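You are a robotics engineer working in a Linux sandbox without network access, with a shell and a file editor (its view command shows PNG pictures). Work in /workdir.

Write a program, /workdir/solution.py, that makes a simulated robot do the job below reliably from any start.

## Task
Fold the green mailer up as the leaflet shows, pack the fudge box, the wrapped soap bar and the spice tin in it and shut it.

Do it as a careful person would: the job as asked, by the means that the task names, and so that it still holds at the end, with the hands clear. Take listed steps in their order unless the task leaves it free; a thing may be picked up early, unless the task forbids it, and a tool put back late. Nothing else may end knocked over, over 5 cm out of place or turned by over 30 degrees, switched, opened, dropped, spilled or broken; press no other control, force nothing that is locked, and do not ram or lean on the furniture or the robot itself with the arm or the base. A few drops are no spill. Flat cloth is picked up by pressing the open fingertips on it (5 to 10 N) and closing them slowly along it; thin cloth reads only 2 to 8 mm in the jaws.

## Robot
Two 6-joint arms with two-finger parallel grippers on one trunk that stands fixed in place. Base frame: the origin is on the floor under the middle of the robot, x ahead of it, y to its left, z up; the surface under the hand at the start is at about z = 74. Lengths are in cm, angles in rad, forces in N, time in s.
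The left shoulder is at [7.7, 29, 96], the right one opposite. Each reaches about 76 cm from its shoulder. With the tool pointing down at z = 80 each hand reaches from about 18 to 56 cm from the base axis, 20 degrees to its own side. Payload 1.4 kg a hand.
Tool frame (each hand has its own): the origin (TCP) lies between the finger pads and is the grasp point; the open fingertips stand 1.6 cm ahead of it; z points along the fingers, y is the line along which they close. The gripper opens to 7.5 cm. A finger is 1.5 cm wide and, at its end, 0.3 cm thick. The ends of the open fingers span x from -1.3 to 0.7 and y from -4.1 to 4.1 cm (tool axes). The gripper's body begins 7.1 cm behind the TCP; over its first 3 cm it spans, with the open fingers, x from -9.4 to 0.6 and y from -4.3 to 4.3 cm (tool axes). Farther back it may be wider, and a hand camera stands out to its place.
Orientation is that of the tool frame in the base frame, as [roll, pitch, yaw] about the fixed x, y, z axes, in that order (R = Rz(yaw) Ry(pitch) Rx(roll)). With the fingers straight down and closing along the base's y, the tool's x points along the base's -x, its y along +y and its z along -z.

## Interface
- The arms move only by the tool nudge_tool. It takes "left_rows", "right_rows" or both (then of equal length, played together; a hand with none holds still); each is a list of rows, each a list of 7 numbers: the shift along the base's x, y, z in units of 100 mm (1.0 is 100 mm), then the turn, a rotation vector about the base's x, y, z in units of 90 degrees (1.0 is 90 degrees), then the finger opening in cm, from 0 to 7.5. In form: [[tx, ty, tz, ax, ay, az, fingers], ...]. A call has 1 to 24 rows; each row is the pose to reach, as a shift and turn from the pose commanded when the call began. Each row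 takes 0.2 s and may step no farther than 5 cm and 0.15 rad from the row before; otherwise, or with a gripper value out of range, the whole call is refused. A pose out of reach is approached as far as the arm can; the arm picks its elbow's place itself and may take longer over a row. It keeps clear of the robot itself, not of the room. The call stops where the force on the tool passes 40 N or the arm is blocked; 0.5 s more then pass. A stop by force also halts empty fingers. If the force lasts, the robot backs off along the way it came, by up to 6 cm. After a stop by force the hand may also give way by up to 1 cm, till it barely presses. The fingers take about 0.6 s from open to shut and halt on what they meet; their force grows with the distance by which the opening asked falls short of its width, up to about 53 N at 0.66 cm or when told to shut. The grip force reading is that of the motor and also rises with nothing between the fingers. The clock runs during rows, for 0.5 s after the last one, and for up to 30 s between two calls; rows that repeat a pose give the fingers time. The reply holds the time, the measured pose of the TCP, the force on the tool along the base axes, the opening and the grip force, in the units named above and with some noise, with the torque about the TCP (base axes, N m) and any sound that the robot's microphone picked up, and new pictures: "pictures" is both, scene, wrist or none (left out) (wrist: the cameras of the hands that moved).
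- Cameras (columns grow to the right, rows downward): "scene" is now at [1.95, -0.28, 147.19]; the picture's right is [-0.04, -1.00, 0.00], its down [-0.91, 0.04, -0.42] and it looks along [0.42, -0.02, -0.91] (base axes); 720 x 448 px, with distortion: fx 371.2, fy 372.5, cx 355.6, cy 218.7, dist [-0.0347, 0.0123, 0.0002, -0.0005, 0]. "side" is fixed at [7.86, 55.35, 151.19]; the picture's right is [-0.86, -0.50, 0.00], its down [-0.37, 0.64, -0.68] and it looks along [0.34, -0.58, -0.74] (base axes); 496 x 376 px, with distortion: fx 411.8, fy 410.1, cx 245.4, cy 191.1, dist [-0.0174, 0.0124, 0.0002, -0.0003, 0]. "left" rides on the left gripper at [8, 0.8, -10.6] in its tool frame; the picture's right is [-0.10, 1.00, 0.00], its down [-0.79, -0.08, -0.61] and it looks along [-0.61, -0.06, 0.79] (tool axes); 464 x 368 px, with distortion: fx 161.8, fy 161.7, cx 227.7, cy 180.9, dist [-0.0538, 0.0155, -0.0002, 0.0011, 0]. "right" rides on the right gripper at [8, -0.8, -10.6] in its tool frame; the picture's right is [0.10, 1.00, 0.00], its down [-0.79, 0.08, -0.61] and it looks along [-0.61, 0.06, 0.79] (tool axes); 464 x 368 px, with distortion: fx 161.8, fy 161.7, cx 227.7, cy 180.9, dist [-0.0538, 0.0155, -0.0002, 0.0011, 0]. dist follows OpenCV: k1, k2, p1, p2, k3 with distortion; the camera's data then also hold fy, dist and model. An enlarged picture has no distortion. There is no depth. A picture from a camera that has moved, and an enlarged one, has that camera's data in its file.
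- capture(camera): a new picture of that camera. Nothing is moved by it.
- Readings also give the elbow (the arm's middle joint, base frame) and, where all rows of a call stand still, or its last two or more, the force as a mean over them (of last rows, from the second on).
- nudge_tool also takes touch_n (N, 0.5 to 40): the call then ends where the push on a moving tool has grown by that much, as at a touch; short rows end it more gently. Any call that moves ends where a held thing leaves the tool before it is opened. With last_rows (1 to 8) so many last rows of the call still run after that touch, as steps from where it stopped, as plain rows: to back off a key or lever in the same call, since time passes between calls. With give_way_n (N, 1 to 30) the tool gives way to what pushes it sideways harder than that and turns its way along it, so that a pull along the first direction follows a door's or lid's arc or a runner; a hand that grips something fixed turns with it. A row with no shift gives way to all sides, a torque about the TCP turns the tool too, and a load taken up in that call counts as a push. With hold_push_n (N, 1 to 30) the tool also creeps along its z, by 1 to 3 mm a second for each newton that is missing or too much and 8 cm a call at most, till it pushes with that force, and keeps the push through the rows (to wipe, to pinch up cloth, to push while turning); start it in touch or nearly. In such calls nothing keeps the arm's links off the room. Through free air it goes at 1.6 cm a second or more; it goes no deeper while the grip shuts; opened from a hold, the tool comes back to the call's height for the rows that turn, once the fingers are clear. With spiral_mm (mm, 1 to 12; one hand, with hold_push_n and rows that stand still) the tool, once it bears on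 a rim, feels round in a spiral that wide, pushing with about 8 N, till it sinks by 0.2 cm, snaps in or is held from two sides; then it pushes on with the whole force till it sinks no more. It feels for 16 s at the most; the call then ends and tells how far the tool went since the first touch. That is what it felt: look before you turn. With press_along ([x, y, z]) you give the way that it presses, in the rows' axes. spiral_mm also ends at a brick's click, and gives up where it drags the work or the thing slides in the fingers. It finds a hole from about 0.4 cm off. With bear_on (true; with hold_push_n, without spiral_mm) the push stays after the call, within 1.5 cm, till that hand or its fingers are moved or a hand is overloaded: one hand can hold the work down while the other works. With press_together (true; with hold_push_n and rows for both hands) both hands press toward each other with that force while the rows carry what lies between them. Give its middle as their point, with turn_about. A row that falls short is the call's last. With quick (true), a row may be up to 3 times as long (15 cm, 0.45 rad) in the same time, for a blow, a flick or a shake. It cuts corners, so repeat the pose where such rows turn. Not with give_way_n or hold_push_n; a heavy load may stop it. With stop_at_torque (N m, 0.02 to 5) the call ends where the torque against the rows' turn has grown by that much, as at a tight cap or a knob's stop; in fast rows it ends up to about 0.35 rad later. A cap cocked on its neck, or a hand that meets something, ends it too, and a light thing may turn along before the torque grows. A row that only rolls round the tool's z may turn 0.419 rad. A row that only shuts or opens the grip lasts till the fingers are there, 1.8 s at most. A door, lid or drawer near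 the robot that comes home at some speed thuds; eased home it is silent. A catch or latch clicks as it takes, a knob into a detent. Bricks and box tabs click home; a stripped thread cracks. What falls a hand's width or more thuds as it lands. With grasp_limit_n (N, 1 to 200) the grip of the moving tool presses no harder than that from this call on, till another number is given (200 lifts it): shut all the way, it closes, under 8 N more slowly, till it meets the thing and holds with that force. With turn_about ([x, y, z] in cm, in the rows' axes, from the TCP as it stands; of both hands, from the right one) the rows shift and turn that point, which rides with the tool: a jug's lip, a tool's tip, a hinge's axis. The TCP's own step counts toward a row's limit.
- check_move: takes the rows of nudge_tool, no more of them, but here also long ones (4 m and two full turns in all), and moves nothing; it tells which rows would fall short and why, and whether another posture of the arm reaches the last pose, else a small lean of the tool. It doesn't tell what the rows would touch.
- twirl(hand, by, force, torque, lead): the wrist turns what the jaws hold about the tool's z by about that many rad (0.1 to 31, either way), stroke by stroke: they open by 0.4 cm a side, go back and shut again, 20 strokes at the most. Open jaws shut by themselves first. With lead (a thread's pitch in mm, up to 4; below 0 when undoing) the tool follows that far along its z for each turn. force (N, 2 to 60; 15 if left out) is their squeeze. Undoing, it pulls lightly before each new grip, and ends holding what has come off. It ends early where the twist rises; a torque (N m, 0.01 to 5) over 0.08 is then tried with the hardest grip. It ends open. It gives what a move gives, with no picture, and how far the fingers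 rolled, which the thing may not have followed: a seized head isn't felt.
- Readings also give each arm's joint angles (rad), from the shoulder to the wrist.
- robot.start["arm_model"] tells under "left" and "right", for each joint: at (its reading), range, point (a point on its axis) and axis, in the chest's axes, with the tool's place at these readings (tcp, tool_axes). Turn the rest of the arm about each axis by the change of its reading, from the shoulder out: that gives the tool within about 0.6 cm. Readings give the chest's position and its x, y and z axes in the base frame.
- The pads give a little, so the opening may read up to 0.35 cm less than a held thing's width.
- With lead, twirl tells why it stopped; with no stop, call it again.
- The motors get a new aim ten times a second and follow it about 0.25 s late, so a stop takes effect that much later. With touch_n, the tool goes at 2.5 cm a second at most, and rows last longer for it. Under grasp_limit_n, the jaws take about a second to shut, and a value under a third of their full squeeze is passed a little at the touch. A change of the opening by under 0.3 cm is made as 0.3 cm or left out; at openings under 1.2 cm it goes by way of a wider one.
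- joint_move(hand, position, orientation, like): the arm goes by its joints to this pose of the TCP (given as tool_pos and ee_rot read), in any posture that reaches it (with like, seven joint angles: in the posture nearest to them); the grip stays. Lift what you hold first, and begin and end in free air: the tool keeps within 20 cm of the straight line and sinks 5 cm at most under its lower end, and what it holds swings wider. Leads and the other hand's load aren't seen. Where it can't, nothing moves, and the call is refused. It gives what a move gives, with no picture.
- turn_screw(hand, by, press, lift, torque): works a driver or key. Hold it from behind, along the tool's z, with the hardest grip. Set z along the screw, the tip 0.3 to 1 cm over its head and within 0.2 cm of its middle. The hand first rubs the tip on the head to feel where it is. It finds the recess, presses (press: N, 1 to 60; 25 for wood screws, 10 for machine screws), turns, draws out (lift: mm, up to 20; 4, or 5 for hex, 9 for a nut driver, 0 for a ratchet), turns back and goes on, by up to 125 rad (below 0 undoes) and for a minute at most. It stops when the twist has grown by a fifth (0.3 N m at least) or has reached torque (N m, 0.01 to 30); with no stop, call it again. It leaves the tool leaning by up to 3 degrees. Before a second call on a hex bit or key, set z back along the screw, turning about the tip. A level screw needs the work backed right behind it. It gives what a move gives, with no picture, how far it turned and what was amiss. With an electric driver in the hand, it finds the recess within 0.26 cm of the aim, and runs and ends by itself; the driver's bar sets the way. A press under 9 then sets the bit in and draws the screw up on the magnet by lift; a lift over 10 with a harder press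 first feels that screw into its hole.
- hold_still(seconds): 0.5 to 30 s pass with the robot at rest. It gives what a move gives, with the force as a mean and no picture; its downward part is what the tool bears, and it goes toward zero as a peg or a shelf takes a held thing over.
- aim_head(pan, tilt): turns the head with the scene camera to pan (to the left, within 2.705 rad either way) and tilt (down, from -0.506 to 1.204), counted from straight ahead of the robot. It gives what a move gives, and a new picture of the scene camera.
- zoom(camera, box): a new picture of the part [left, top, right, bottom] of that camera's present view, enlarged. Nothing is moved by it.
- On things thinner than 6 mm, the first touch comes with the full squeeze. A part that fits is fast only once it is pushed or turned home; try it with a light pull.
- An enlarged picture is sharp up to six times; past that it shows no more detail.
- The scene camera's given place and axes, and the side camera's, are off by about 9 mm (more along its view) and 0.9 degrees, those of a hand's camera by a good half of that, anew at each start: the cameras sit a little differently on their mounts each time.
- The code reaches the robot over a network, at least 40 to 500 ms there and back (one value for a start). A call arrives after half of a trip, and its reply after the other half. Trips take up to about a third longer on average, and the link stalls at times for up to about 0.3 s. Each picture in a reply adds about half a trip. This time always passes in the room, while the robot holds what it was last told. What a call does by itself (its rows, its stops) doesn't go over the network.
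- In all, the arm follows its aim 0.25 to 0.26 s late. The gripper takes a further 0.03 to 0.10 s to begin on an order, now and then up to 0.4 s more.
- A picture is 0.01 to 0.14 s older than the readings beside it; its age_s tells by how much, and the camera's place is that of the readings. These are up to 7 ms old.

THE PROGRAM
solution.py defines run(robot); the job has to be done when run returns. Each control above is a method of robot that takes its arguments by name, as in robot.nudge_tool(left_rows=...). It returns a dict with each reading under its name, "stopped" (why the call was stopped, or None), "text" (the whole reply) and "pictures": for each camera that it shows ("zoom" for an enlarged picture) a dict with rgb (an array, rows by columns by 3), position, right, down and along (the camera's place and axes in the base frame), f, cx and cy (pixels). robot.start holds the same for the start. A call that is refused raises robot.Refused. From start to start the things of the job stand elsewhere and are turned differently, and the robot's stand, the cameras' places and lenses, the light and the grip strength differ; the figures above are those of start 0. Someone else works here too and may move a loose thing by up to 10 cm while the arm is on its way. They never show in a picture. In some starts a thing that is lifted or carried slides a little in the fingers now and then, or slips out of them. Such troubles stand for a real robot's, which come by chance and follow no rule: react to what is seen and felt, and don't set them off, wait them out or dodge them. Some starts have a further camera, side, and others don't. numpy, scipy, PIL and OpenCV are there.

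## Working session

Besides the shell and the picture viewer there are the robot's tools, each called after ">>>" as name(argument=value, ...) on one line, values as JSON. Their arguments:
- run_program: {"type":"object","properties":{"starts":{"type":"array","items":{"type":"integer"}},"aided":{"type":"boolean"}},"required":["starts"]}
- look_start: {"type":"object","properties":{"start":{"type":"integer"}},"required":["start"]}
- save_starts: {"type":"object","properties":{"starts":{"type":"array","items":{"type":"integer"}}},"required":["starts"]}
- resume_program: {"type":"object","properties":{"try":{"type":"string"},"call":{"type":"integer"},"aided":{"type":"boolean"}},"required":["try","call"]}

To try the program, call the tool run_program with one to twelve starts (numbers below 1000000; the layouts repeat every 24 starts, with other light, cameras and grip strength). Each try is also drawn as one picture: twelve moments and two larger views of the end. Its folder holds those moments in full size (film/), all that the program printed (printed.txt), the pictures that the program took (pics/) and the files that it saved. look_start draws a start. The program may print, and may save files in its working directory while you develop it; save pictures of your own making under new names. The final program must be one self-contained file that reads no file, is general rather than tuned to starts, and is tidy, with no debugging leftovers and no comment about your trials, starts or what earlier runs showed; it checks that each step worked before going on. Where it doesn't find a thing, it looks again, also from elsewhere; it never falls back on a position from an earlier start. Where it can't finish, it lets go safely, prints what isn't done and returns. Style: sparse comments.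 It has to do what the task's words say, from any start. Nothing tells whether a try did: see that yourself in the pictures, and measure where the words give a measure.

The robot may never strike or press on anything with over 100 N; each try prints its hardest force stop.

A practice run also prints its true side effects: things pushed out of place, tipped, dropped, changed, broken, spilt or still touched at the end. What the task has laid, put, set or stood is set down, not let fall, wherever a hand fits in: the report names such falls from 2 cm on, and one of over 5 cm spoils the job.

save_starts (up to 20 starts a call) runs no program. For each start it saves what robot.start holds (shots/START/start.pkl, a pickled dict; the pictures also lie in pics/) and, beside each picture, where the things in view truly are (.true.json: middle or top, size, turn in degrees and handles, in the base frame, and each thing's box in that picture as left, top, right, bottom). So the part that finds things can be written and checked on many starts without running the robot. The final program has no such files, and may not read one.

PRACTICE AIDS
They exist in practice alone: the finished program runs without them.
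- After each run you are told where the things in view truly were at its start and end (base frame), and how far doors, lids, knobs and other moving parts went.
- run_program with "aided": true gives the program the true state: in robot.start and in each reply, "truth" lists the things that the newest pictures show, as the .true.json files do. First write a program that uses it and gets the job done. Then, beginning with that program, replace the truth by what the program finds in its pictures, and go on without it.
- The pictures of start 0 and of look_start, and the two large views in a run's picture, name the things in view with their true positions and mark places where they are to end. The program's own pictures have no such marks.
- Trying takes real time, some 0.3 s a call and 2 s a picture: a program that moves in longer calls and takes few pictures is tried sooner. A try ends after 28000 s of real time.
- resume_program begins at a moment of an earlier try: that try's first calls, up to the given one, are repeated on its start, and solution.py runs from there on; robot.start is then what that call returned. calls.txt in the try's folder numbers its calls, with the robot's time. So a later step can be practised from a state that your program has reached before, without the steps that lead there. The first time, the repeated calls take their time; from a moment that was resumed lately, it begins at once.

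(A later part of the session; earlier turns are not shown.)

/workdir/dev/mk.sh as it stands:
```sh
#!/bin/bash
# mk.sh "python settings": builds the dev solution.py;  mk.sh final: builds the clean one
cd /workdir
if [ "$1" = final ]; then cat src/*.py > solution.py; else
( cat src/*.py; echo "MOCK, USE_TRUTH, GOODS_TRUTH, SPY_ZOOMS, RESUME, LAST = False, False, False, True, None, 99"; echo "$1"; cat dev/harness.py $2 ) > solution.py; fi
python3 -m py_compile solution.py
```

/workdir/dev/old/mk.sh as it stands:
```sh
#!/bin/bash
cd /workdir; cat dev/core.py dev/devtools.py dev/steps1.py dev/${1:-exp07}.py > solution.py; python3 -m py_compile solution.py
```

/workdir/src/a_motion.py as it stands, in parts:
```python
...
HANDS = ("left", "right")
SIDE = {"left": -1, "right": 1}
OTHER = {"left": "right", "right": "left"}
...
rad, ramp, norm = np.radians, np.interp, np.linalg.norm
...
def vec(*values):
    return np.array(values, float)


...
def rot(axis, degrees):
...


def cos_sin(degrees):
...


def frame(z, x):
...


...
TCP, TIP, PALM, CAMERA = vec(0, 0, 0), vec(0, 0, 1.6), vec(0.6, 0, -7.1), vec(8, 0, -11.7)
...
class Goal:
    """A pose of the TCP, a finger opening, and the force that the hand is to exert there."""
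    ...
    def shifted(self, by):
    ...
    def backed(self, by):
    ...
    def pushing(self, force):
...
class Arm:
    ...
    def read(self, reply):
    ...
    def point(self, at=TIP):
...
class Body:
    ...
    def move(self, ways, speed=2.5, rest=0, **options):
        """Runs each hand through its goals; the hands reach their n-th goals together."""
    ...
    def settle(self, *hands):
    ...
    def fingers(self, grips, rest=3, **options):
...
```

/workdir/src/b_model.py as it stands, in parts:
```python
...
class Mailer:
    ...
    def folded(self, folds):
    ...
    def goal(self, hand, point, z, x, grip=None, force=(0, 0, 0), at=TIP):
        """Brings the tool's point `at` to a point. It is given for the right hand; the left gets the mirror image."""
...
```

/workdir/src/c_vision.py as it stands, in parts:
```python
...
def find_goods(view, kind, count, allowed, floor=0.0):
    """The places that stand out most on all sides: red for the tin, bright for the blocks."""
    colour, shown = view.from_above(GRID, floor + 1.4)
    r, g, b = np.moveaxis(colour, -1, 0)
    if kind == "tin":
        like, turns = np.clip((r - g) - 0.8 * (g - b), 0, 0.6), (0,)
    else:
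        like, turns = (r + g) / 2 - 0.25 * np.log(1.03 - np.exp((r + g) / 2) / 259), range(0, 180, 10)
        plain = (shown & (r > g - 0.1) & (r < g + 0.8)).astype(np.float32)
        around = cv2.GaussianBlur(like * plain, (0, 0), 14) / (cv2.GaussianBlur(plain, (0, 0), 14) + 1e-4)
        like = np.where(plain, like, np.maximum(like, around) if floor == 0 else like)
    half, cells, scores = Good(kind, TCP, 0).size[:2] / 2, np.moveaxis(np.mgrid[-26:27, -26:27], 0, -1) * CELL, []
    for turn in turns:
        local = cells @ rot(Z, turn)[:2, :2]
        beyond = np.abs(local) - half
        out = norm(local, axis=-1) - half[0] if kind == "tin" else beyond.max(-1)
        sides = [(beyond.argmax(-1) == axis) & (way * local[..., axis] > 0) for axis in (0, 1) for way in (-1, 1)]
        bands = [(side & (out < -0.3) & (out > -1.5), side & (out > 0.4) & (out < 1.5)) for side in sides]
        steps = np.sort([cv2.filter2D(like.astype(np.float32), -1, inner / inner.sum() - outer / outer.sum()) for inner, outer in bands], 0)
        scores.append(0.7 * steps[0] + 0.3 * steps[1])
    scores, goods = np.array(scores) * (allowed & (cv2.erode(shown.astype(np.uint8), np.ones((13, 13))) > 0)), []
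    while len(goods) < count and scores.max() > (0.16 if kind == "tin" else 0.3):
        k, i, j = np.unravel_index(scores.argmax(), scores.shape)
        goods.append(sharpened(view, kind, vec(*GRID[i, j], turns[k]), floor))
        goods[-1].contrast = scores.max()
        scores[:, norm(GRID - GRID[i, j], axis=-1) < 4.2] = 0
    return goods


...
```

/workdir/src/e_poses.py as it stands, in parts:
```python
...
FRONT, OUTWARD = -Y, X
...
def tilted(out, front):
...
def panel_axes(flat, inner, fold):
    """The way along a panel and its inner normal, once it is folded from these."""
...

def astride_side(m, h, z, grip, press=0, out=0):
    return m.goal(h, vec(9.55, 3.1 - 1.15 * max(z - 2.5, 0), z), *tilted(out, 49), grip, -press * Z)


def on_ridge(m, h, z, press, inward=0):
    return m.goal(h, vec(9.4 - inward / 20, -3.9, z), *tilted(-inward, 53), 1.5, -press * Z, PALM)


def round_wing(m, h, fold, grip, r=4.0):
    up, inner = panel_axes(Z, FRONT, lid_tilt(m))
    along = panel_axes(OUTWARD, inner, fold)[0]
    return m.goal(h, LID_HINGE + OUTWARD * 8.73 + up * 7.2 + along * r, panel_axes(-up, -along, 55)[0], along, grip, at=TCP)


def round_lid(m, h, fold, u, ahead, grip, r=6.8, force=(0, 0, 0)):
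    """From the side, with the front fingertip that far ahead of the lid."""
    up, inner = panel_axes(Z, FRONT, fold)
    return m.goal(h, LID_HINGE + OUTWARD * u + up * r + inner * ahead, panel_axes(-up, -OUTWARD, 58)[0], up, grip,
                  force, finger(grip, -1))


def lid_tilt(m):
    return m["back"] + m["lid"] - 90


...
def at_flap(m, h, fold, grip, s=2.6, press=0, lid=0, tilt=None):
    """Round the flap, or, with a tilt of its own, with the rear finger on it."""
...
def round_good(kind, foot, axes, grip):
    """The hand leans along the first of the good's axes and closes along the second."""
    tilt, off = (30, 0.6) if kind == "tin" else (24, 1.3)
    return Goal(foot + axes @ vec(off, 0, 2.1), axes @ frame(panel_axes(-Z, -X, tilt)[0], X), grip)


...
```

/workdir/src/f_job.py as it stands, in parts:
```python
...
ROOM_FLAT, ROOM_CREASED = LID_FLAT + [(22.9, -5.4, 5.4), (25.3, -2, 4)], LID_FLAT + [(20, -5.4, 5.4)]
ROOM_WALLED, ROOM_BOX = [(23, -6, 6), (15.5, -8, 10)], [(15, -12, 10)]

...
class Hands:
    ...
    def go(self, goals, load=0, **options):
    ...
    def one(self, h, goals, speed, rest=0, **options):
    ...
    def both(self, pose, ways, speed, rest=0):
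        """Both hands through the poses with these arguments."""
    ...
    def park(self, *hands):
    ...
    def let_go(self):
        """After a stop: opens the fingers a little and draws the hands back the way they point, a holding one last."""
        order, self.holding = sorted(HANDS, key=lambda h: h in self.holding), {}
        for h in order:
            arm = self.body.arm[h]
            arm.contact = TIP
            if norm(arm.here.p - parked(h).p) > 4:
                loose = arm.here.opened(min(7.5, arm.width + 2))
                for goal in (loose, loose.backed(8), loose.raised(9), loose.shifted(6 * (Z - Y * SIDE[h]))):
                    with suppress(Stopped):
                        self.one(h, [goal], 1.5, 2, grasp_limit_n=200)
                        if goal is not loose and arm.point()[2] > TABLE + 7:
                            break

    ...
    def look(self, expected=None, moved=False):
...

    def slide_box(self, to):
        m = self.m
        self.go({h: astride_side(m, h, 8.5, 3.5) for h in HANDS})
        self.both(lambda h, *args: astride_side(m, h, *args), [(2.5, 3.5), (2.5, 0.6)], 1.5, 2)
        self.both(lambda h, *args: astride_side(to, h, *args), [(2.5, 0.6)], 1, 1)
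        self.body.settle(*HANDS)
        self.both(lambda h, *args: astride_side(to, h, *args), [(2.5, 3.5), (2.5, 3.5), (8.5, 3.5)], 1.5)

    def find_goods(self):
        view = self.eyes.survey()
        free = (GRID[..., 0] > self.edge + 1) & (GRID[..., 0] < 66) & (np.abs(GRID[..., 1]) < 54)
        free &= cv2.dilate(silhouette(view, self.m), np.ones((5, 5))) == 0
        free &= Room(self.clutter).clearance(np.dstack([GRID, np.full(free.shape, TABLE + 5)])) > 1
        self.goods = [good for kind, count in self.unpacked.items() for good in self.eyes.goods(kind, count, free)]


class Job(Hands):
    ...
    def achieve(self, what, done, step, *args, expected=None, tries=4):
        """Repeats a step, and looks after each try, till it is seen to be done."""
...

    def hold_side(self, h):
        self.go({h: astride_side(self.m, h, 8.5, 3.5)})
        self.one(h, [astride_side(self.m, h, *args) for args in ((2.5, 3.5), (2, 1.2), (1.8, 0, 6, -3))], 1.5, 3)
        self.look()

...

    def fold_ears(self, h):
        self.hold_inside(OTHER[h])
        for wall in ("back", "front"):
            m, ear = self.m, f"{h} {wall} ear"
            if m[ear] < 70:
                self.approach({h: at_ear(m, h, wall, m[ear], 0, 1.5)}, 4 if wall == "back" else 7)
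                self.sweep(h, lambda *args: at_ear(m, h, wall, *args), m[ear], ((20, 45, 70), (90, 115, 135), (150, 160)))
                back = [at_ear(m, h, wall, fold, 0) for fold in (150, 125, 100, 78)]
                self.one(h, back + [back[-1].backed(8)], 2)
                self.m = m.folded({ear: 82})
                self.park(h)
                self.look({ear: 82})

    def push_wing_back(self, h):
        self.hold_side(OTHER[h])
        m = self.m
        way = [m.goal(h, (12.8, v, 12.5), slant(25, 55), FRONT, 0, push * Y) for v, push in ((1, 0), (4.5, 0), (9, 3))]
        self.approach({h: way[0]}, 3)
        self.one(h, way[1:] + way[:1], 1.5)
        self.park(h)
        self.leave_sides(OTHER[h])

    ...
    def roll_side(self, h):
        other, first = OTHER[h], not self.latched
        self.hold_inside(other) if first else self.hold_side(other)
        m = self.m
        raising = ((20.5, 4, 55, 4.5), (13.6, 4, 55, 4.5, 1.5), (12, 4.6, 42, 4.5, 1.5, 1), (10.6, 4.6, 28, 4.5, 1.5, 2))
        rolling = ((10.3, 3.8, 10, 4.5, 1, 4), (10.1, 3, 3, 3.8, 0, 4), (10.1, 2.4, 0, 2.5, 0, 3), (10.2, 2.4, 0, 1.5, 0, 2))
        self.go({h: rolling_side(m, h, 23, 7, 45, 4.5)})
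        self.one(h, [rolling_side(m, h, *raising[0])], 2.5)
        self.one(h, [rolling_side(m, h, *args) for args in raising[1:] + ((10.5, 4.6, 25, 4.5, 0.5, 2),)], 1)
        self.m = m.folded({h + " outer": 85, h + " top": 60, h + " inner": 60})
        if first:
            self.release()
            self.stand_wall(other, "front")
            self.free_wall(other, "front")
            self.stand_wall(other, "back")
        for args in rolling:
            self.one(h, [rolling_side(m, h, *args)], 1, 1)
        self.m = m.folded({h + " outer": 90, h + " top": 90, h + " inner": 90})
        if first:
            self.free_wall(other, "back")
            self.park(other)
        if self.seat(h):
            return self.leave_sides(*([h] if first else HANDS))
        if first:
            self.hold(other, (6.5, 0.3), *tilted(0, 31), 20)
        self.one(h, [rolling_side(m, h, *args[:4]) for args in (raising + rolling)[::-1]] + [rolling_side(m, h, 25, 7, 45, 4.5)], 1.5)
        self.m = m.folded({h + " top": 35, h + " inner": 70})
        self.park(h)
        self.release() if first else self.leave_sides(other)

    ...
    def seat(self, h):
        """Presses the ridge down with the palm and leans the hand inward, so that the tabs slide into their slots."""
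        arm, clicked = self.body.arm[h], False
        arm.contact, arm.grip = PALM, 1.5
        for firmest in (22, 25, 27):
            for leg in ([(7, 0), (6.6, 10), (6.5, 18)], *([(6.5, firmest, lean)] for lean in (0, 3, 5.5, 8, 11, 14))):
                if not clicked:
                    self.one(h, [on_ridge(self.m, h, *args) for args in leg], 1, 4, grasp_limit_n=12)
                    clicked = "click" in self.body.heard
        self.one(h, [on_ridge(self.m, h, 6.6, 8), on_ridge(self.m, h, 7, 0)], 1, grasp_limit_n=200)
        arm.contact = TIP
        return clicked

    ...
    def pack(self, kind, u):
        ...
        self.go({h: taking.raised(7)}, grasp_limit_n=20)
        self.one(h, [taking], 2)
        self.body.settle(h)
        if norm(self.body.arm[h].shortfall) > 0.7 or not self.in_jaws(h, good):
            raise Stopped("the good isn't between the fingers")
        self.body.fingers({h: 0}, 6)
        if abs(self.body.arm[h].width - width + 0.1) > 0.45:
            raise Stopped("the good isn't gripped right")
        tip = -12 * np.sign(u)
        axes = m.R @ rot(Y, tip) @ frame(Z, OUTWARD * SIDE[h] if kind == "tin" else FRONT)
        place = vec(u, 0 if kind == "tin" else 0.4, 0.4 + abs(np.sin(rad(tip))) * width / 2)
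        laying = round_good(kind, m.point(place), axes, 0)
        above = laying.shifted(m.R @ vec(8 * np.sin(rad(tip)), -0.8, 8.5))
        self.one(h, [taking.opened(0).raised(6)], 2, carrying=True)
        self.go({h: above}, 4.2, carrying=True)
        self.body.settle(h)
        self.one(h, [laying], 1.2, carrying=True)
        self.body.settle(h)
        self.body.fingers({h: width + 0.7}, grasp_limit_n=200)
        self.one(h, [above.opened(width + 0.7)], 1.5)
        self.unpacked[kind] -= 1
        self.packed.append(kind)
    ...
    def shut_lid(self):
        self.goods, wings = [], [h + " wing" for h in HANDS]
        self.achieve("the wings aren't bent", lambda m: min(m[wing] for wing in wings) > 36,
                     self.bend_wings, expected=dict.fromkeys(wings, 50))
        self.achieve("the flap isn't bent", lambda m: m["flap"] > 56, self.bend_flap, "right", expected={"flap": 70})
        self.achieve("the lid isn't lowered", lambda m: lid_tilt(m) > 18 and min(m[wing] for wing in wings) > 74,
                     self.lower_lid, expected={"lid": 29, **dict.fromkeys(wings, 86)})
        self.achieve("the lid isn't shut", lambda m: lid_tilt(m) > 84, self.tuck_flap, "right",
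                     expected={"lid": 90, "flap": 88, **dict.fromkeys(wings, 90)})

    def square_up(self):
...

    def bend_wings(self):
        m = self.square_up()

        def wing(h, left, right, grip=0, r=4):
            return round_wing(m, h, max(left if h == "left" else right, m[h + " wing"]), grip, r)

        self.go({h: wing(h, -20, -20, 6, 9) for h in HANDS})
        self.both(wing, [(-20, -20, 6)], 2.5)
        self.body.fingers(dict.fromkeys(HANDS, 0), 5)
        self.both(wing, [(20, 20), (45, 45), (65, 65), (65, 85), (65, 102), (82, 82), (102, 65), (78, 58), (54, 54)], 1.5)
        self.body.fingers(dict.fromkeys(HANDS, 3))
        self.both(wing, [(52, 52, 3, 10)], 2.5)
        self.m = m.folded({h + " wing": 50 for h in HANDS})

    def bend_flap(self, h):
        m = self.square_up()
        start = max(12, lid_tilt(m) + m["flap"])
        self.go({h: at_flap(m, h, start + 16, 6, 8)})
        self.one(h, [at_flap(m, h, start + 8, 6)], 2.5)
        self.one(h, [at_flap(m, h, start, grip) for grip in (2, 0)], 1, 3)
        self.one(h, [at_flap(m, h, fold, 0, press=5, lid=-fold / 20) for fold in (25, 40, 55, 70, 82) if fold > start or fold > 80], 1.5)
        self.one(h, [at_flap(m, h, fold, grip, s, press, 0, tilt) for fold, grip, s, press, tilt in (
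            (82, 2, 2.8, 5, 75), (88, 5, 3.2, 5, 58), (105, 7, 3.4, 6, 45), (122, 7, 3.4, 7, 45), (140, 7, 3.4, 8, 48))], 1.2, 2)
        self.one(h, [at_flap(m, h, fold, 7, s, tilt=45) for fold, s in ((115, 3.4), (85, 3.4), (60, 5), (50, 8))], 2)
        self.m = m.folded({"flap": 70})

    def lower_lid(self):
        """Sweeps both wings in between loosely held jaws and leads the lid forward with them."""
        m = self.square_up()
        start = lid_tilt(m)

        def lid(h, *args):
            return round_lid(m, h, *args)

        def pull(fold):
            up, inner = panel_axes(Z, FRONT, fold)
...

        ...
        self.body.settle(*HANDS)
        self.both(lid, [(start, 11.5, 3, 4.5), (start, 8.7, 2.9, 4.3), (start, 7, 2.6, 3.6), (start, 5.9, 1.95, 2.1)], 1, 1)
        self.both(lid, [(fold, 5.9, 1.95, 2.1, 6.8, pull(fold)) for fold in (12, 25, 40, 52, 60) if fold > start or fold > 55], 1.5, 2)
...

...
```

```bash
cd /workdir && python3 - <<'EOF'
def sub(p, a, b, cnt=1):
    s=open(p).read(); assert a in s, a; open(p,'w').write(s.replace(a,b) if cnt==0 else s.replace(a,b,cnt))
def between(p, a, b, new):
    s=open(p).read(); i=s.index(a); j=s.index(b,i); open(p,'w').write(s[:i]+new+s[j:])
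J='/workdir/src/f_job.py'; P='/workdir/src/e_poses.py'
between(P,'def astride_side(','def on_ridge(','''def astride_side(m, h, deep, back, grip, press=0):
    """Round the whole side wall, or only round its front end, where no wing is in the way."""
    tip, tilt = ((9.55, 3.1, 2), 49) if deep else ((9.55, -1.7, 4), 42)
    return m.goal(h, vec(*tip), *tilted(0, tilt), grip).backed(back).pushing(-press * Z)


''')
between(P,'def round_wing(','def round_lid(','')
sub(P,'''def lid_tilt(m):''','''def behind_wing(m, h, fold, out=0):
    c, s = cos_sin(fold)
    return round_lid(m, h, lid_tilt(m), 8.73 + 3.4 * c + 0.4 * s + out, 3.4 * s - 0.5 * c, 4.5, 6.8 + out / 2.5)


def lid_tilt(m):''')
sub(P,'''    tilt, off = (30, 0.6) if kind == "tin" else (24, 1.3)
    return Goal(foot + axes @ vec(off, 0, 2.1), axes @ frame(panel_axes(-Z, -X, tilt)[0], X), grip)''',
'''    return Goal(foot + axes @ vec(0.5 if kind == "tin" else 1.3, 0, 2.1), axes @ frame(panel_axes(-Z, -X, 24)[0], X), grip)''')
between(J,'    def slide_box(','    def find_goods(','''    def slide_box(self, to):
        def astride(h, place, *args):
            return astride_side(place, h, False, *args)

        m = self.m
        self.go({h: astride(h, m, 7, 3.5) for h in HANDS})
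        self.both(astride, [(m, 0, 3.5), (m, 0, 3.5), (m, 0, 0)], 1.5, 3)
        self.both(astride, [(to, 0, 0)], 1, 1)
        self.body.settle(*HANDS)
        self.both(astride, [(to, 0, 3.5), (to, 0, 3.5), (to, 7, 3.5)], 1.5)

''')
between(J,'    def hold_side(','    def fold_ears(','''    def hold_side(self, h, deep):
        self.go({h: astride_side(self.m, h, deep, 9, 3.5)})
        self.one(h, [astride_side(self.m, h, deep, 0.5, 3.5)], 1.5)
        self.body.settle(h)
        self.one(h, [astride_side(self.m, h, deep, *args) for args in ((0, 1.5), (0, 0, 5))], 1.5, 3)
        self.look()

    def leave_sides(self, deep, *hands):
        self.body.fingers(dict.fromkeys(hands, 3))
        self.body.move({h: [astride_side(self.m, h, deep, back, 3) for back in (0.7, 9)] for h in hands}, 1.5)

''')
sub(J,'''        self.hold_side(OTHER[h])
        m = self.m
        way =''','''        self.hold_side(OTHER[h], True)
        m = self.m
        way =''')
sub(J,'self.leave_sides(OTHER[h])','self.leave_sides(True, OTHER[h])')
sub(J,'else self.hold_side(other)','else self.hold_side(other, True)')
sub(J,'self.leave_sides(*([h] if first else HANDS))','self.leave_sides(True, *([h] if first else HANDS))')
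sub(J,'else self.leave_sides(other)','else self.leave_sides(True, other)')
between(J,'        arm, clicked = self.body.arm[h], False','        arm.contact = TIP\n        return clicked','''        arm, clicked = self.body.arm[h], False
        arm.contact, arm.grip = PALM, 1.5
        self.one(h, [on_ridge(self.m, h, 7, 0)], 1, 2)
        for press, inward in ((10, 0), (14, 0), (14, 4), (14, 7), (14, 10), (20, 10), (26, 10), (26, 6), (26, 2),
                              (8, 6), (8, 11), (17, 11), (26, 11), (20, 5), (18, 0), (18, 5), (18, 9), (24, 13), (24, 7)):
            self.one(h, [on_ridge(self.m, h, 6.5, press, inward)], 1, 4, grasp_limit_n=16)
            if clicked := "click" in self.body.heard:
                break
        self.one(h, [on_ridge(self.m, h, 6.6, 8), on_ridge(self.m, h, 7, 0)], 1, grasp_limit_n=200)
''')
sub(J,'''        tip = -12 * np.sign(u)
        axes = m.R @ rot(Y, tip) @ frame(Z, OUTWARD * SIDE[h] if kind == "tin" else FRONT)
        place = vec(u, 0 if kind == "tin" else 0.4, 0.4 + abs(np.sin(rad(tip))) * width / 2)
        laying = round_good(kind, m.point(place), axes, 0)
        above = laying.shifted(m.R @ vec(8 * np.sin(rad(tip)), -0.8, 8.5))
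''','''        if kind == "tin":
            axes = m.R @ rot(X, 10) @ frame(Z, OUTWARD * SIDE[h])
        else:
            axes = m.R @ rot(Y, -12 * np.sign(u)) @ frame(Z, FRONT)
        laying = round_good(kind, m.point(vec(u, 0.35, 0.85)), axes, 0)
        above = laying.shifted(8.5 * axes[:, 2] + m.R @ FRONT * (0 if kind == "tin" else 0.8))
''')
between(J,'        self.goods, wings = [], ','        self.achieve("the lid isn\'t lowered"','''        self.goods, wings = [], [h + " wing" for h in HANDS]
        self.achieve("the flap isn't bent", lambda m: m["flap"] > 50, self.bend_flap, "right", expected={"flap": 62})
        for h in HANDS:
            self.achieve(f"the {h} wing isn't bent", lambda m: m[h + " wing"] > 74, self.bend_wing, h, expected={h + " wing": 86})
''')
between(J,'    def bend_wings(self):','    def bend_flap(','''    def bend_wing(self, h):
        """Sweeps the wing round from behind and presses it loosely toward the lid."""
        self.square_up()
        self.hold_side(OTHER[h], False)
        m, start, lid = self.m, self.m[h + " wing"] - 20, lid_tilt(self.m)
        self.go({h: behind_wing(m, h, start, 6)})
        self.one(h, [behind_wing(m, h, fold) for fold in (start, 0, 30, 60, 85) if fold >= start]
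                 + [round_lid(m, h, lid, *args) for args in SQUEEZE], 1.2, 3)
        self.one(h, [round_lid(m, h, lid, *args) for args in ((6.5, 2.6, 3.8), (11, 2.6, 3.8), (18, 2.6, 3.8, 8.5))], 1.5)
        self.m = m.folded({h + " wing": 86})
        self.park(h)
        self.leave_sides(False, OTHER[h])

''')
sub(J,'''(82, 2, 2.8, 5, 75), (88, 5, 3.2, 5, 58), (105, 7, 3.4, 6, 45), (122, 7, 3.4, 7, 45), (140, 7, 3.4, 8, 48))], 1.2, 2)
        self.one(h, [at_flap(m, h, fold, 7, s, tilt=45) for fold, s in ((115, 3.4), (85, 3.4), (60, 5), (50, 8))], 2)
        self.m = m.folded({"flap": 70})''','''(82, 2, 2.8, 5, 75), (88, 5, 3.1, 5, 58), (105, 7, 3.1, 5.5, 45), (124, 7, 2.9, 6, 45))], 1.2, 2)
        self.one(h, [at_flap(m, h, fold, 7, s, tilt=45) for fold, s in ((110, 3.2), (85, 3.4), (60, 5), (50, 8))], 2)
        self.m = m.folded({"flap": 62})''')
sub(J,'''self.both(lid, [(start, 11.5, 3, 4.5), (start, 8.7, 2.9, 4.3), (start, 7, 2.6, 3.6), (start, 5.9, 1.95, 2.1)], 1, 1)''','''self.both(lid, [(start, *args) for args in ((11.5, 3, 4.5),) + SQUEEZE], 1, 1)''')
sub(J,'''ROOM_WALLED, ROOM_BOX =''','''SQUEEZE = ((8.6, 3, 4.4), (7, 2.6, 3.6), (5.9, 1.95, 2.1))
ROOM_WALLED, ROOM_BOX =''')
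EOF
python3 dev/mock.py 7 22 1 2>&1 | cut -c1-150; grep -n "^==" runs/086_start7/log.txt
```

```text
layout 7
FINISHED
steps 1 2 3 4 5 6 7 8 9 11 13 14 15 16 17 18 19 20 21 t 798
   6 fold_ears: left keepout 0.0
   6 fold_ears: right keepout 0.0
   13 roll_side: right keepout 0.0
   17 bend_flap: left keepout 0.0
   17 bend_flap: right keepout 0.0
   18 bend_wing: right keepout 0.0
   19 bend_wing: left keepout 0.0
   cpu 19
layout 22
FINISHED
steps 1 2 3 4 5 6 7 8 9 11 13 14 15 16 17 18 19 20 21 t 784
   2 start_creases: left IK miss 5.1
   2 start_creases: right IK miss 5.1
   4 raise_back: left IK miss 2.0
   18 bend_wing: right keepout 0.0
   19 bend_wing: left keepout 0.0
   cpu 17
layout 1
FINISHED
steps 1 2 3 4 5 6 7 8 9 11 13 14 15 16 17 18 19 20 21 t 819
   3 fold_front: right route 0.6
   3 fold_front: right clutter/body 1.1
   4 raise_back: left keepout 0.0
   5 fold_back: left keepout 0.0
   6 fold_ears: left keepout 0.0
   14 pack: left keepout 0.0
   19 bend_wing: left keepout 0.0
   cpu 20
1:== 13 roll_side ('left',) call 406 t 733
43:== 13 roll_side ('left',) call 455 t 834
63:== 14 pack ('block', 5.4) call 478 t 880
82:== 15 pack ('block', -5.4) call 502 t 922
100:== 16 pack ('tin', 0) call 525 t 965
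118:== 17 bend_wings () call 546 t 1004
126:== 18 bend_flap ('right',) call 557 t 1031
134:== 19 lower_lid () call 567 t 1056
144:== 19 lower_lid () call 579 t 1083
161:== 19 lower_lid () call 602 t 1135
178:== 19 lower_lid () call 625 t 1189
```

```bash
cd /workdir && dev/mk.sh "USE_TRUTH=True; RESUME=('086_start7',16)"
```

```text
(no output)
```

>>> resume_program(try="086_start7", call=525, aided=true)

```text
start 7: the program ran to its end; ended at 1392 s after 207 calls; force stops 0; side effects: none; picture: runs/088_start7/film.png
truly, at the start (base frame, cm): green mailer middle [36.7, -3.3, 74.1], turned -53.0 degrees; fudge box middle [35.0, -34.4, 75.0], turned -104.0 degrees; green mailer inside top [37.0, -3.1, 74.3], turned -53.0 degrees; wrapped soap bar middle [49.4, -33.0, 75.0], turned -94.0 degrees; spice tin middle [44.8, 30.7, 75.0], turned -104.0 degrees; green mailer right front ear middle [37.0, -18.1, 74.1], turned to -0.0 degrees (shut 90.0, open 0.0); green mailer front wall middle [29.7, -8.5, 74.1], turned to 0.0 degrees (shut 90.0, open 0.0); green mailer right outer wall middle [44.4, -13.7, 74.1], turned to -0.0 degrees (shut 90.0, open 0.0); green mailer right wall top middle [46.4, -16.4, 74.1], turned to 0.0 degrees (shut 90.0, open 0.0); green mailer left outer wall middle [28.9, 7.0, 74.1], turned to -0.0 degrees (shut 90.0, open 0.0); green mailer left wall top middle [26.9, 9.7, 74.1], turned to 0.0 degrees (shut 90.0, open 0.0); green mailer right inner wall middle [48.4, -19.1, 74.1], turned to 0.0 degrees (shut 90.0, open 0.0); green mailer left front ear middle [22.6, 1.2, 74.1], turned to -0.0 degrees (shut 90.0, open 0.0); green mailer left inner wall middle [24.9, 12.4, 74.1], turned to 0.0 degrees (shut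 90.0, open 0.0); green mailer left back ear middle [36.3, 11.4, 74.1], turned to 0.0 degrees (shut 90.0, open 0.0); green mailer back wall middle [43.6, 1.9, 74.1], turned to -0.0 degrees (shut 90.0, open 0.0)
truly, at the end (base frame, cm): green mailer middle [43.1, -1.5, 74.1], turned -96.0 degrees; fudge box middle [42.6, -6.9, 75.3], turned 176.0 degrees; green mailer inside top [43.5, -1.6, 74.3], turned -96.0 degrees; wrapped soap bar middle [43.8, 3.4, 75.3], turned -5.0 degrees; spice tin middle [43.7, -1.6, 75.3], turned 162.0 degrees; green mailer right lid wing middle [46.4, -12.8, 85.7], turned to 14.2 degrees (shut 90.0, open 0.0); green mailer right wall top middle [42.0, -11.0, 80.3], turned to 78.4 degrees (shut 90.0, open 0.0); green mailer right front ear middle [38.9, -10.6, 77.1], turned to 89.5 degrees (shut 90.0, open 0.0); green mailer right outer wall middle [42.0, -11.3, 77.2], turned to 89.7 degrees (shut 90.0, open 0.0); green mailer right inner wall middle [42.1, -10.6, 77.4], turned to 100.8 degrees (shut 90.0, open 0.0); green mailer left lid wing middle [47.0, 7.3, 85.6], turned to 76.1 degrees (shut 90.0, open 0.0); green mailer left wall top middle [44.2, 7.9, 80.3], turned to 85.7 degrees (shut 90.0, open 0.0); green mailer left front ear middle [41.0, 8.3, 77.1], turned to 89.5 degrees (shut 90.0, open 0.0); green mailer left outer wall middle [44.2, 8.3, 77.2], turned to 89.6 degrees (shut 90.0, open 0.0); green mailer left inner wall middle [44.1, 7.6, 77.3], turned to 93.6 degrees (shut 90.0, open 0.0); green mailer tuck flap middle [45.3, -1.8, 92.6], turned to 52.3 degrees (shut 90.0, open 0.0)
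truly, parts that move: green mailer right front ear turns from 90 (shut) to 0 (open) degrees: -0 at the start, -0 to 90 on the way, 89.5 at the end; green mailer front wall turns from 90 (shut) to 0 (open) degrees: 0 at the start, 0 to 91.2 on the way, 89.3 at the end; green mailer right outer wall turns from 90 (shut) to 0 (open) degrees: -0 at the start, -0 to 90.4 on the way, 89.7 at the end; green mailer right wall top turns from 90 (shut) to 0 (open) degrees: 0 at the start, 0 to 86.7 on the way, 78.4 at the end; green mailer left outer wall turns from 90 (shut) to 0 (open) degrees: -0 at the start, -0 to 90.5 on the way, 89.6 at the end; green mailer left wall top turns from 90 (shut) to 0 (open) degrees: 0 at the start, 0 to 94.5 on the way, 85.7 at the end; green mailer right inner wall turns from 90 (shut) to 0 (open) degrees: 0 at the start, 0 to 100.8 on the way, 100.8 at the end; green mailer left front ear turns from 90 (shut) to 0 (open) degrees: -0 at the start, -0 to 92.3 on the way, 89.5 at the end
NOT FINISHED the right wing isn't bent
steps 16 17 18 18 18 18 19 19 19 19 t 1391
```

```bash
cd /workdir && d=$(ls -d runs/* | tail -1); echo $d; sed -E 's/ (fudge|soap)\[[^]]*\]t[0-9]+//g' $d/log.txt | cut -c1-150
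```

```text
runs/088_start7
== 16 pack ('tin', 0) call 525 t 966
   tin [44.9 30.6 75. ] turn 0 contrast 0.57 err [-0.1  0.   0. ] 0
 [528] l[28.7  4.6  7.5] d[0.1 0.5 0.1] g7.5 | box(41.4,1.5,3) front=89 back=89 LO=90 LT=93 LI=86 LFE=90 LBE=90 LW=-3 RI=93 spice[-28.8   5.1   1. ]t0
 [529] l[28.6  4.7  0.4] d[0.2 0.5 0.2] g7.5 | 
 [530] l[28.9  5.5  0.7] d[-0.1 -0.3 -0. ] g7.5 | 
 [531] l[28.8  5.   0.5] d[0.  0.1 0.1] g7.5 | 
 [533] l[28.7  5.   0.6] d[0.1 0.1 0.1] g4.8 | 
 [534] l[28.7  5.1  6.4] d[0.1 0.  0.2] g4.8 | spice[-28.7   5.1   6.8]t0
 [536] l[ 0.1 -1.5  9.4] d[-0.2  0.3  0.5] g4.8 | RT=87 spice[-0.3 -1.7  9.8]t11
 [537] l[-0.4 -1.  10.1] d[ 0.2 -0.2 -0.2] g4.8 | spice[ 0.2 -1.2 10.5]t11
 [538] l[ 0.3 -1.5  9.5] d[-0.4  0.3  0.3] g4.8 | spice[-0.3 -1.8  9.9]t10
 [539] l[-0.2  0.1  1.6] d[ 0.   0.2 -0.1] g4.8 | RO=90 spice[ 0.1 -0.1  2. ]t11
 [540] l[-0.1  0.3  1.4] d[-0.1 -0.   0.1] g4.8 | 
 [541] l[-0.   0.5  1.5] d[-0.1 -0.2  0. ] g5.7 | spice[0.  0.1 1.3]t0
 [542] l[-0.  -1.1  9.6] d[-0.1 -0.1  0.3] g5.7 | box(41.1,1.5,4)
LOOK[546] (41.1,1.5,3) front=89 back=89 LO=90 LT=93 LI=86 LFE=90 LBE=90 LW=-3 RO=90 RT=86 RI=93 RFE=90 RBE=90?
== 17 bend_flap ('right',) call 546 t 1003
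 [547] r[ 3.   1.9 24.1] d[-0.   0.1  0.3] g6.0 | 
 [548] r[ 3.1  4.8 19.5] d[-0.1  0.1  0.3] g6.0 | 
 [549] r[ 3.   5.  19.9] d[ 0.   0.3 -0.1] g0.2 | box(41.6,1.5,4) lid=4 flap=6
 [550] r[ 3.   3.6 17.6] d[0.  0.3 0.2] g0.2 | lid=1 flap=81
 [551] r[ 2.9  0.8 13.4] d[ 0.1 -0.1 -0. ] g7.1 | flap=116
 [552] r[ 3.  -2.6 20. ] d[-0.  -0.2  0.1] g7.0 | flap=60
LOOK[556] (41.8,1.6,4) front=89 back=91 flap=60 LO=90 LT=93 LI=86 LFE=90 LBE=90 LW=-3 RO=90 RT=86 RI=93 RFE=90? RBE=90?
== 18 bend_wing ('left',) call 556 t 1025
 [557] r[ 9.9 -8.1 10.2] d[-0.3  0.3  0.5] g3.5 | 
 [558] r[ 9.5 -2.2  4.2] d[0.  0.2 0.2] g3.5 | 
 [559] r[ 9.3 -1.7  4.5] d[ 0.2 -0.3 -0.2] g3.5 | 
 [560] r[ 9.6 -2.1  4.3] d[-0.   0.1  0.1] g3.5 | 
 [561] r[ 9.6 -2.1  3.7] d[-0.   0.4  0.3] g0.9 | 
LOOK[564] (41.8,1.7,4) front=89 back=90 flap=60 LO=90? LT=93 LI=86 LFE=90 LBE=90? LW=-3? RO=90 RT=86 RI=94 RFE=90? RBE=90?
 [565] l[17.8  9.6 15.5] d[-0.1 -0.2  0.1] g4.5 | 
 [566] l[ 6.5  5.5 12.8] d[-0.6 -1.   0.2] g2.1 | lid=11 LW=16
 [567] l[18.   4.6 14.8] d[-0.   0.  -0.1] g3.8 | box(41.2,1.9,7) lid=2 LW=3
 [569] r[ 9.7 -2.3  3.3] d[-0.1  0.5  0.7] g3.0 | 
 [570] r[ 9.5 -7.6 10.7] d[ 0.1 -0.1 -0. ] g3.0 | 
LOOK[574] (41.2,1.9,7) front=89 back=91 flap=58 LO=90 LT=93 LI=86 LFE=90 LBE=90 LW=3 RO=90 RT=85 RI=94 RFE=90? RBE=90?
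== 18 bend_wing ('left',) call 574 t 1063
 [575] r[ 9.8 -8.1 10.5] d[-0.3  0.4  0.2] g3.5 | 
 [576] r[ 9.6 -2.4  4.1] d[-0.   0.4  0.2] g3.5 | 
 [577] r[ 9.5 -1.8  4.6] d[ 0.1 -0.3 -0.2] g3.5 | 
 [578] r[ 9.5 -1.9  4.5] d[ 0.  -0.2 -0.1] g3.5 | 
 [579] r[ 9.5 -1.5  4.3] d[ 0.  -0.2 -0.3] g0.9 | box(41.5,2.2,7) spice[-0.1  0.5  1.3]t0
LOOK[582] (41.5,2.2,7) front=89 back=91 flap=58 LO=90? LT=93 LI=86 LFE=90 LBE=90? LW=3? RO=90 RT=85 RI=95 RFE=90? RBE=90?
 [583] l[17.9  8.9 15.4] d[-0.   0.1  0.2] g4.5 | 
 [584] l[ 6.8  5.8 12.5] d[-0.9 -1.4  0.5] g2.0 | box(41.7,1.9,7) lid=12 LW=26
 [585] l[18.1  4.6 14.9] d[-0.1 -0.1 -0.2] g3.8 | box(41.2,2.2,10) lid=2
 [586] | flap=54
 [587] r[10.  -2.1  3.4] d[-0.2  0.   0.6] g3.0 | 
 [588] r[ 9.6 -7.5 10.7] d[-0.1 -0.2  0. ] g3.0 | 
LOOK[592] (41.1,2.2,9) front=89 back=91 lid=2 flap=54 LO=90 LT=93 LI=87 LFE=90 LBE=90 LW=26 RO=90 RT=84 RI=95 RFE=90? RBE=90?
== 18 bend_wing ('left',) call 592 t 1100
 [594] l[ 9.9 -6.2  8.9] d[-0.3 -0.1  0.3] g3.5 r[ 9.5 -6.4  9.1] d[0.  0.  0.1] g3.6 | 
 [595] l[ 9.9 -0.6  4.3] d[-0.3 -1.1 -0.3] g0.9 r[ 9.1 -0.3  5.2] d[ 0.4 -1.4 -1.2] g0.9 | box(43.5,3.3,13) RT=84 RI=96 spice[-0.8  2.8  1.4]t0
 [596] l[8.3 0.3 4.3] d[-0.8 -0.9 -0.3] g0.9 r[10.5 -2.3  5.2] d[ 0.8 -1.2 -1.2] g0.9 | box(43.2,1.4,4) spice[1.1 2.3 1.4]t0
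 [597] l[8.1 0.4 4.5] d[-0.6 -1.1 -0.5] g0.9 r[10.7 -2.4  5.1] d[ 0.7 -1.2 -1.1] g0.9 | 
 [598] l[8.1 0.4 4.5] d[-0.6 -1.  -0.5] g0.9 r[10.7 -2.4  5.1] d[ 0.6 -1.1 -1.1] g0.9 | 
 [599] l[ 7.6 -5.6  9.2] d[ 0.6  0.3 -0. ] g3.5 r[11.8 -9.   8. ] d[-1.1  0.8  1.2] g3.5 | box(40.4,0.1,-2) spice[ 2.  -0.4  1.3]t0
LOOK[603] (40.4,0.1,-2) front=89 back=91 flap=54 LO=90 LT=92 LI=88 LFE=90 LBE=90 LW=26 RO=90 RT=83 RI=96 RFE=90 RBE=90?
 [604] r[ 9.2 -6.3 11.7] d[ 0.3 -1.4 -1. ] g3.5 | 
 [605] r[ 9.6 -2.2  4.3] d[-0.1  0.2  0.1] g3.5 | 
 [606] r[ 9.4 -1.8  4.5] d[ 0.1 -0.3 -0.1] g3.5 | 
 [607] r[ 9.5 -2.   4.4] d[ 0.  -0.1 -0. ] g3.5 | 
 [608] r[ 9.5 -1.7  4.3] d[ 0.   0.  -0.3] g0.9 | 
LOOK[611] (40.5,0.2,-1) front=89 back=90 flap=54 LO=90? LT=92 LI=88 LFE=90 LBE=90? LW=26? RO=90 RT=83 RI=97 RFE=90? RBE=90?
 [612] l[18.2  7.7 15.3] d[-0.   0.1  0.2] g4.5 | 
 [613] l[ 6.6  4.9 12.3] d[-0.7 -0.3  0.7] g2.1 | LW=141
 [614] l[18.1  4.8 14.8] d[-0.1 -0.1 -0.1] g3.8 | lid=-0 LW=73
 [616] r[ 9.8 -2.   3.5] d[-0.2  0.1  0.5] g3.0 | 
 [617] r[10.5 -6.7  9.8] d[-1.  -1.   0.9] g3.0 | 
LOOK[621] (40.7,0.2,-1) front=89 back=90 flap=54 LO=90 LT=91 LI=88 LFE=90 LBE=90 LW=73 RO=90 RT=82 RI=98 RFE=90 RBE=90?
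== 18 bend_wing ('left',) call 621 t 1160
 [622] r[ 9.9 -6.8 10.5] d[-0.3 -1.   0.2] g3.5 | 
 [623] r[ 8.5 -0.7  5.7] d[ 1.1 -1.3 -1.4] g3.5 | box(43.2,1.7,5) spice[-1.8  2.9  1.3]t0
 [624] r[ 8.5 -0.7  5.6] d[ 1.1 -1.4 -1.2] g3.5 | 
 [625] r[ 8.4 -0.8  5.5] d[ 1.2 -1.2 -1.2] g3.5 | 
 [626] r[ 8.6 -0.8  5.2] d[ 1.  -0.9 -1.2] g0.9 | box(43.3,1.4,2)
LOOK[629] (43.3,1.4,2) front=89 back=90 flap=54 LO=90? LT=91 LI=88 LFE=90 LBE=90? LW=73? RO=90 RT=83 RI=98 RFE=90? RBE=90?
 [630] l[17.3  5.3 15.2] d[-0.2  0.1  0.3] g4.5 | 
 [631] l[ 6.6  5.  12.5] d[-0.7 -0.3  0.6] g2.1 | box(43.6,1.4,1) LW=140
 [632] l[18.   4.9 14.9] d[ 0.  -0.1 -0.2] g3.8 | LW=77
 [634] r[10.1 -3.3  4.8] d[ 0.5 -1.4 -0.8] g3.0 | 
 [635] r[ 9.7 -7.4 10.7] d[-0.1 -0.3 -0.1] g3.0 | LT=91
 [636] | LI=88
LOOK[639] (43.6,1.4,-0) front=89 back=90 flap=54 LO=90 LT=91 LI=88 LFE=90 LBE=90 LW=77 RO=90 RT=82 RI=98 RFE=90 RBE=90?
== 19 bend_wing ('right',) call 639 t 1196
 [640] l[ 9.7 -6.9  9. ] d[-0.2  0.6  0.2] g3.5 r[10.  -6.7  8.8] d[-0.4  0.3  0.4] g3.5 | 
 [641] l[ 9.5 -1.6  3.9] d[ 0.  -0.1  0.1] g0.9 r[ 9.7 -1.6  4. ] d[-0.1 -0.1  0. ] g0.9 | spice[-0.1  0.6  1.3]t0
 [642] l[ 8.2 -4.2  4. ] d[-0.1 -0.1  0. ] g0.9 r[10.8 -4.   4. ] d[ 0.2 -0.2 -0. ] g0.9 | box(41.3,0.1,1) spice[ 1.1 -1.8  1.3]t0
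 [643] r[10.8 -4.1  4. ] d[ 0.2 -0.1 -0. ] g0.8 | 
 [644] r[10.8 -4.2  4.1] d[ 0.2  0.  -0.1] g0.8 | 
 [645] l[ 8.1 -8.8  9.4] d[ 0.  -0.2 -0.2] g3.5 r[11.  -8.8  9.2] d[-0.  -0.1 -0. ] g3.5 | RT=80
LOOK[649] (41.1,0.1,-0) front=89 back=90 flap=54 LO=90 LT=90 LI=89 LFE=90 LBE=90 LW=77 RO=90 RT=80 RI=99 RFE=90 RBE=90?
 [650] l[ 9.9 -7.7 10.3] d[-0.3  0.   0.4] g3.5 | 
 [651] l[ 9.7 -2.3  4.1] d[-0.1  0.3  0.2] g3.5 | 
 [652] l[ 9.3 -1.7  4.5] d[ 0.3 -0.3 -0.2] g3.5 | 
 [653] l[ 9.7 -2.2  4.2] d[-0.1  0.2  0.2] g3.5 | 
 [654] l[ 9.5 -1.9  4. ] d[ 0.1  0.2 -0. ] g0.9 | box(41.4,-0.1,-1)
LOOK[657] (41.4,-0.1,-1) front=90 back=90 flap=54 LO=90 LT=90 LI=90 LFE=90 LBE=90 LW=76 RO=90? RT=80? RI=99 RFE=90? RBE=90?
 [658] r[18.   9.5 15.3] d[-0.2 -0.   0.2] g4.5 | 
 [659] r[ 6.8  5.8 12.8] d[-0.9 -1.2  0.2] g2.1 | lid=10 RW=16
 [660] r[18.   5.1 14.9] d[-0.  -0.2 -0.2] g3.8 | box(41.1,-0.3,-3) lid=2 RW=4
 [661] | RI=99
 [662] l[ 9.8 -2.3  3.5] d[-0.1  0.1  0.5] g3.0 | 
 [663] l[ 9.6 -7.2 10.8] d[-0.1 -0.5 -0.1] g3.0 | 
LOOK[667] (41.1,-0.3,-3) front=89 back=91 lid=2 flap=54 LO=90 LT=89 LI=90 LFE=90 LBE=90 LW=76 RO=90 RT=80 RI=99 RFE=90? RBE=90? RW=4
== 19 bend_wing ('right',) call 667 t 1254
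 [668] l[ 9.8 -8.1 10.3] d[-0.3  0.4  0.3] g3.5 | 
 [669] l[ 9.6 -2.4  4.2] d[-0.1  0.4  0.2] g3.5 | 
 [670] l[ 9.4 -1.7  4.6] d[ 0.1 -0.4 -0.3] g3.5 | 
 [671] l[ 9.7 -2.   4.3] d[-0.1 -0.   0.1] g3.5 | 
 [672] l[ 9.7 -1.8  4.2] d[-0.1  0.1 -0.2] g0.9 | LI=92
LOOK[675] (41.2,-0.3,-4) front=89 back=91 lid=2 flap=54 LO=90 LT=89 LI=92 LFE=90 LBE=90 LW=76 RO=90? RT=80? RI=99 RFE=90? RBE=90? RW=4?
 [676] r[18.   8.8 15.4] d[-0.1  0.   0.2] g4.5 |
 [677] r[ 6.7  5.6 12.8] d[-0.8 -1.2  0.2] g2.1 | box(41.1,-0.2,-5) lid=12 RW=16
 [678] r[18.1  4.8 14.8] d[-0.1 -0.3 -0.1] g3.8 | box(40.9,-0.5,-6) lid=3 RW=5 spice[-0.   0.1  1.3]t0
 [680] l[ 9.8 -2.2  3.4] d[-0.3  0.2  0.6] g3.0 | LT=88
 [681] l[ 9.4 -7.6 10.8] d[ 0.1 -0.1 -0.2] g3.0 | 
LOOK[685] (40.9,-0.5,-6) front=89 back=91 lid=2 flap=54 LO=90 LT=88 LI=92 LFE=90 LBE=90 LW=76 RO=90 RT=80 RI=99 RFE=90 RBE=90? RW=5
== 19 bend_wing ('right',) call 685 t 1291
 [686] l[ 9.5 -7.9 10.6] d[0.1 0.2 0.1] g3.5 | 
 [687] l[ 9.6 -2.4  4.2] d[-0.   0.4  0.2] g3.5 | 
 [688] l[ 9.4 -1.8  4.4] d[ 0.2 -0.3 -0.1] g3.5 | 
 [689] l[ 9.5 -2.2  4.2] d[0.  0.1 0.1] g3.5 | 
 [690] l[ 9.5 -2.1  4.1] d[ 0.1  0.4 -0.1] g0.9 | 
LOOK[693] (41.0,-0.6,-7) front=90 back=91 lid=3 flap=54 LO=90 LT=88 LI=93 LFE=90 LBE=90 LW=76 RO=90? RT=80? RI=99 RFE=90? RBE=90? RW=5?
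 [694] r[18.1  8.8 15.4] d[-0.2 -0.1  0.3] g4.5 | 
 [695] r[ 6.5  5.2 13.2] d[-0.6 -1.  -0.2] g2.1 | box(40.8,-0.6,-8) lid=14 RW=16
 [696] r[18.   4.5 14.6] d[-0.  -0.1  0.1] g3.8 | box(40.6,-0.8,-9) lid=4 RW=5
 [698] l[ 9.5 -2.3  3.4] d[0.1 0.4 0.6] g3.0 | 
 [699] l[ 9.6 -7.6 10.7] d[-0.1 -0.1 -0. ] g3.0 | 
LOOK[703] (40.6,-0.8,-9) front=89 back=91 lid=3 flap=52 LO=90 LT=87 LI=93 LFE=90 LBE=90 LW=76 RO=90 RT=80 RI=99 RFE=90 RBE=90? RW=5
== 19 bend_wing ('right',) call 703 t 1328
 [705] l[ 9.7 -6.4  9. ] d[-0.1  0.1  0.2] g3.5 r[10.5 -5.4  8.3] d[-0.9 -1.   0.9] g3.5 | 
 [706] l[ 9.2 -0.5  5. ] d[ 0.4 -1.2 -1. ] g0.9 r[ 9.9 -0.6  4.2] d[-0.3 -1.1 -0.2] g0.9 | box(42.7,-1.8,-13) spice[0.6 2.8 1.4]t0
 [707] l[ 9.2 -2.5  5.1] d[ 0.7 -1.  -1.1] g0.9 r[9.6 0.5 4.1] d[-0.7 -0.9 -0.1] g0.9 | box(42.4,-1.2,-4) spice[-0.1  2.4  1.3]t0
 [708] l[ 9.2 -2.6  5. ] d[ 0.7 -0.8 -1. ] g0.9 r[9.6 0.5 4.2] d[-0.6 -0.9 -0.2] g0.9 | 
 [709] l[ 9.2 -2.7  5. ] d[ 0.7 -0.8 -1. ] g0.9 r[9.5 0.4 4.2] d[-0.6 -0.8 -0.2] g0.9 | 
 [710] l[ 9.7 -8.3  8.7] d[-0.6  0.3  0.5] g3.5 r[ 9.7 -5.2  8.6] d[0.1 0.1 0.6] g3.5 | box(40.3,-0.2,-4) spice[-0.7  0.3  1.3]t0
LOOK[714] (40.3,-0.2,-4) front=89 back=91 lid=3 flap=52 LO=90 LT=86 LI=94 LFE=90 LBE=90 LW=76 RO=90 RT=79 RI=101 RFE=90 RBE=90? RW=5
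 [715] l[ 9.8 -7.4 10.6] d[-0.3 -0.3  0.1] g3.5 | 
 [716] l[ 8.7 -0.9  5.7] d[ 0.9 -1.2 -1.3] g3.5 | box(42.3,-1.9,-10) spice[1.5 2.8 1.3]t0
 [717] l[ 8.6 -0.8  5.4] d[ 0.9 -1.2 -1.1] g3.5 | 
 [718] l[ 8.6 -0.8  5.4] d[ 0.9 -1.2 -1. ] g3.5 | 
 [719] l[ 8.4 -0.7  5.2] d[ 1.1 -1.  -1.2] g0.9 | box(43.0,-1.7,-6) LI=94 spice[1.4 3.4 1.3]t0
LOOK[722] (43.0,-1.7,-6) front=89 back=90 lid=3 flap=52 LO=90 LT=86 LI=94 LFE=90 LBE=90 LW=76 RO=90? RT=79? RI=101 RFE=90 RBE=90? RW=5?
 [723] r[18.1  9.1 15.6] d[-0.2 -0.3 -0. ] g4.5 | 
 [724] r[ 7.   6.1 12.6] d[-1.1 -1.7  0.4] g2.1 | box(43.4,-1.5,-5) lid=14 RW=18
 [725] r[18.   4.7 14.7] d[ 0.  -0.2  0. ] g3.8 | box(43.0,-1.7,-7) lid=5 RW=14
 [727] l[10.1 -3.5  4.8] d[ 0.6 -1.5 -0.8] g2.9 | 
 [728] l[ 9.5 -7.6 10.6] d[ 0.  -0.1  0.1] g3.0 | 
LOOK[732] (43.1,-1.7,-6) front=89 back=91 lid=5 flap=52 LO=90 LT=86 LI=94 LFE=90 LBE=90 LW=76 RO=90 RT=78 RI=101 RFE=90 RBE=90? RW=14
PRINT NOT FINISHED the right wing isn't bent
PRINT steps 16 17 18 18 18 18 19 19 19 19 t 1391
```

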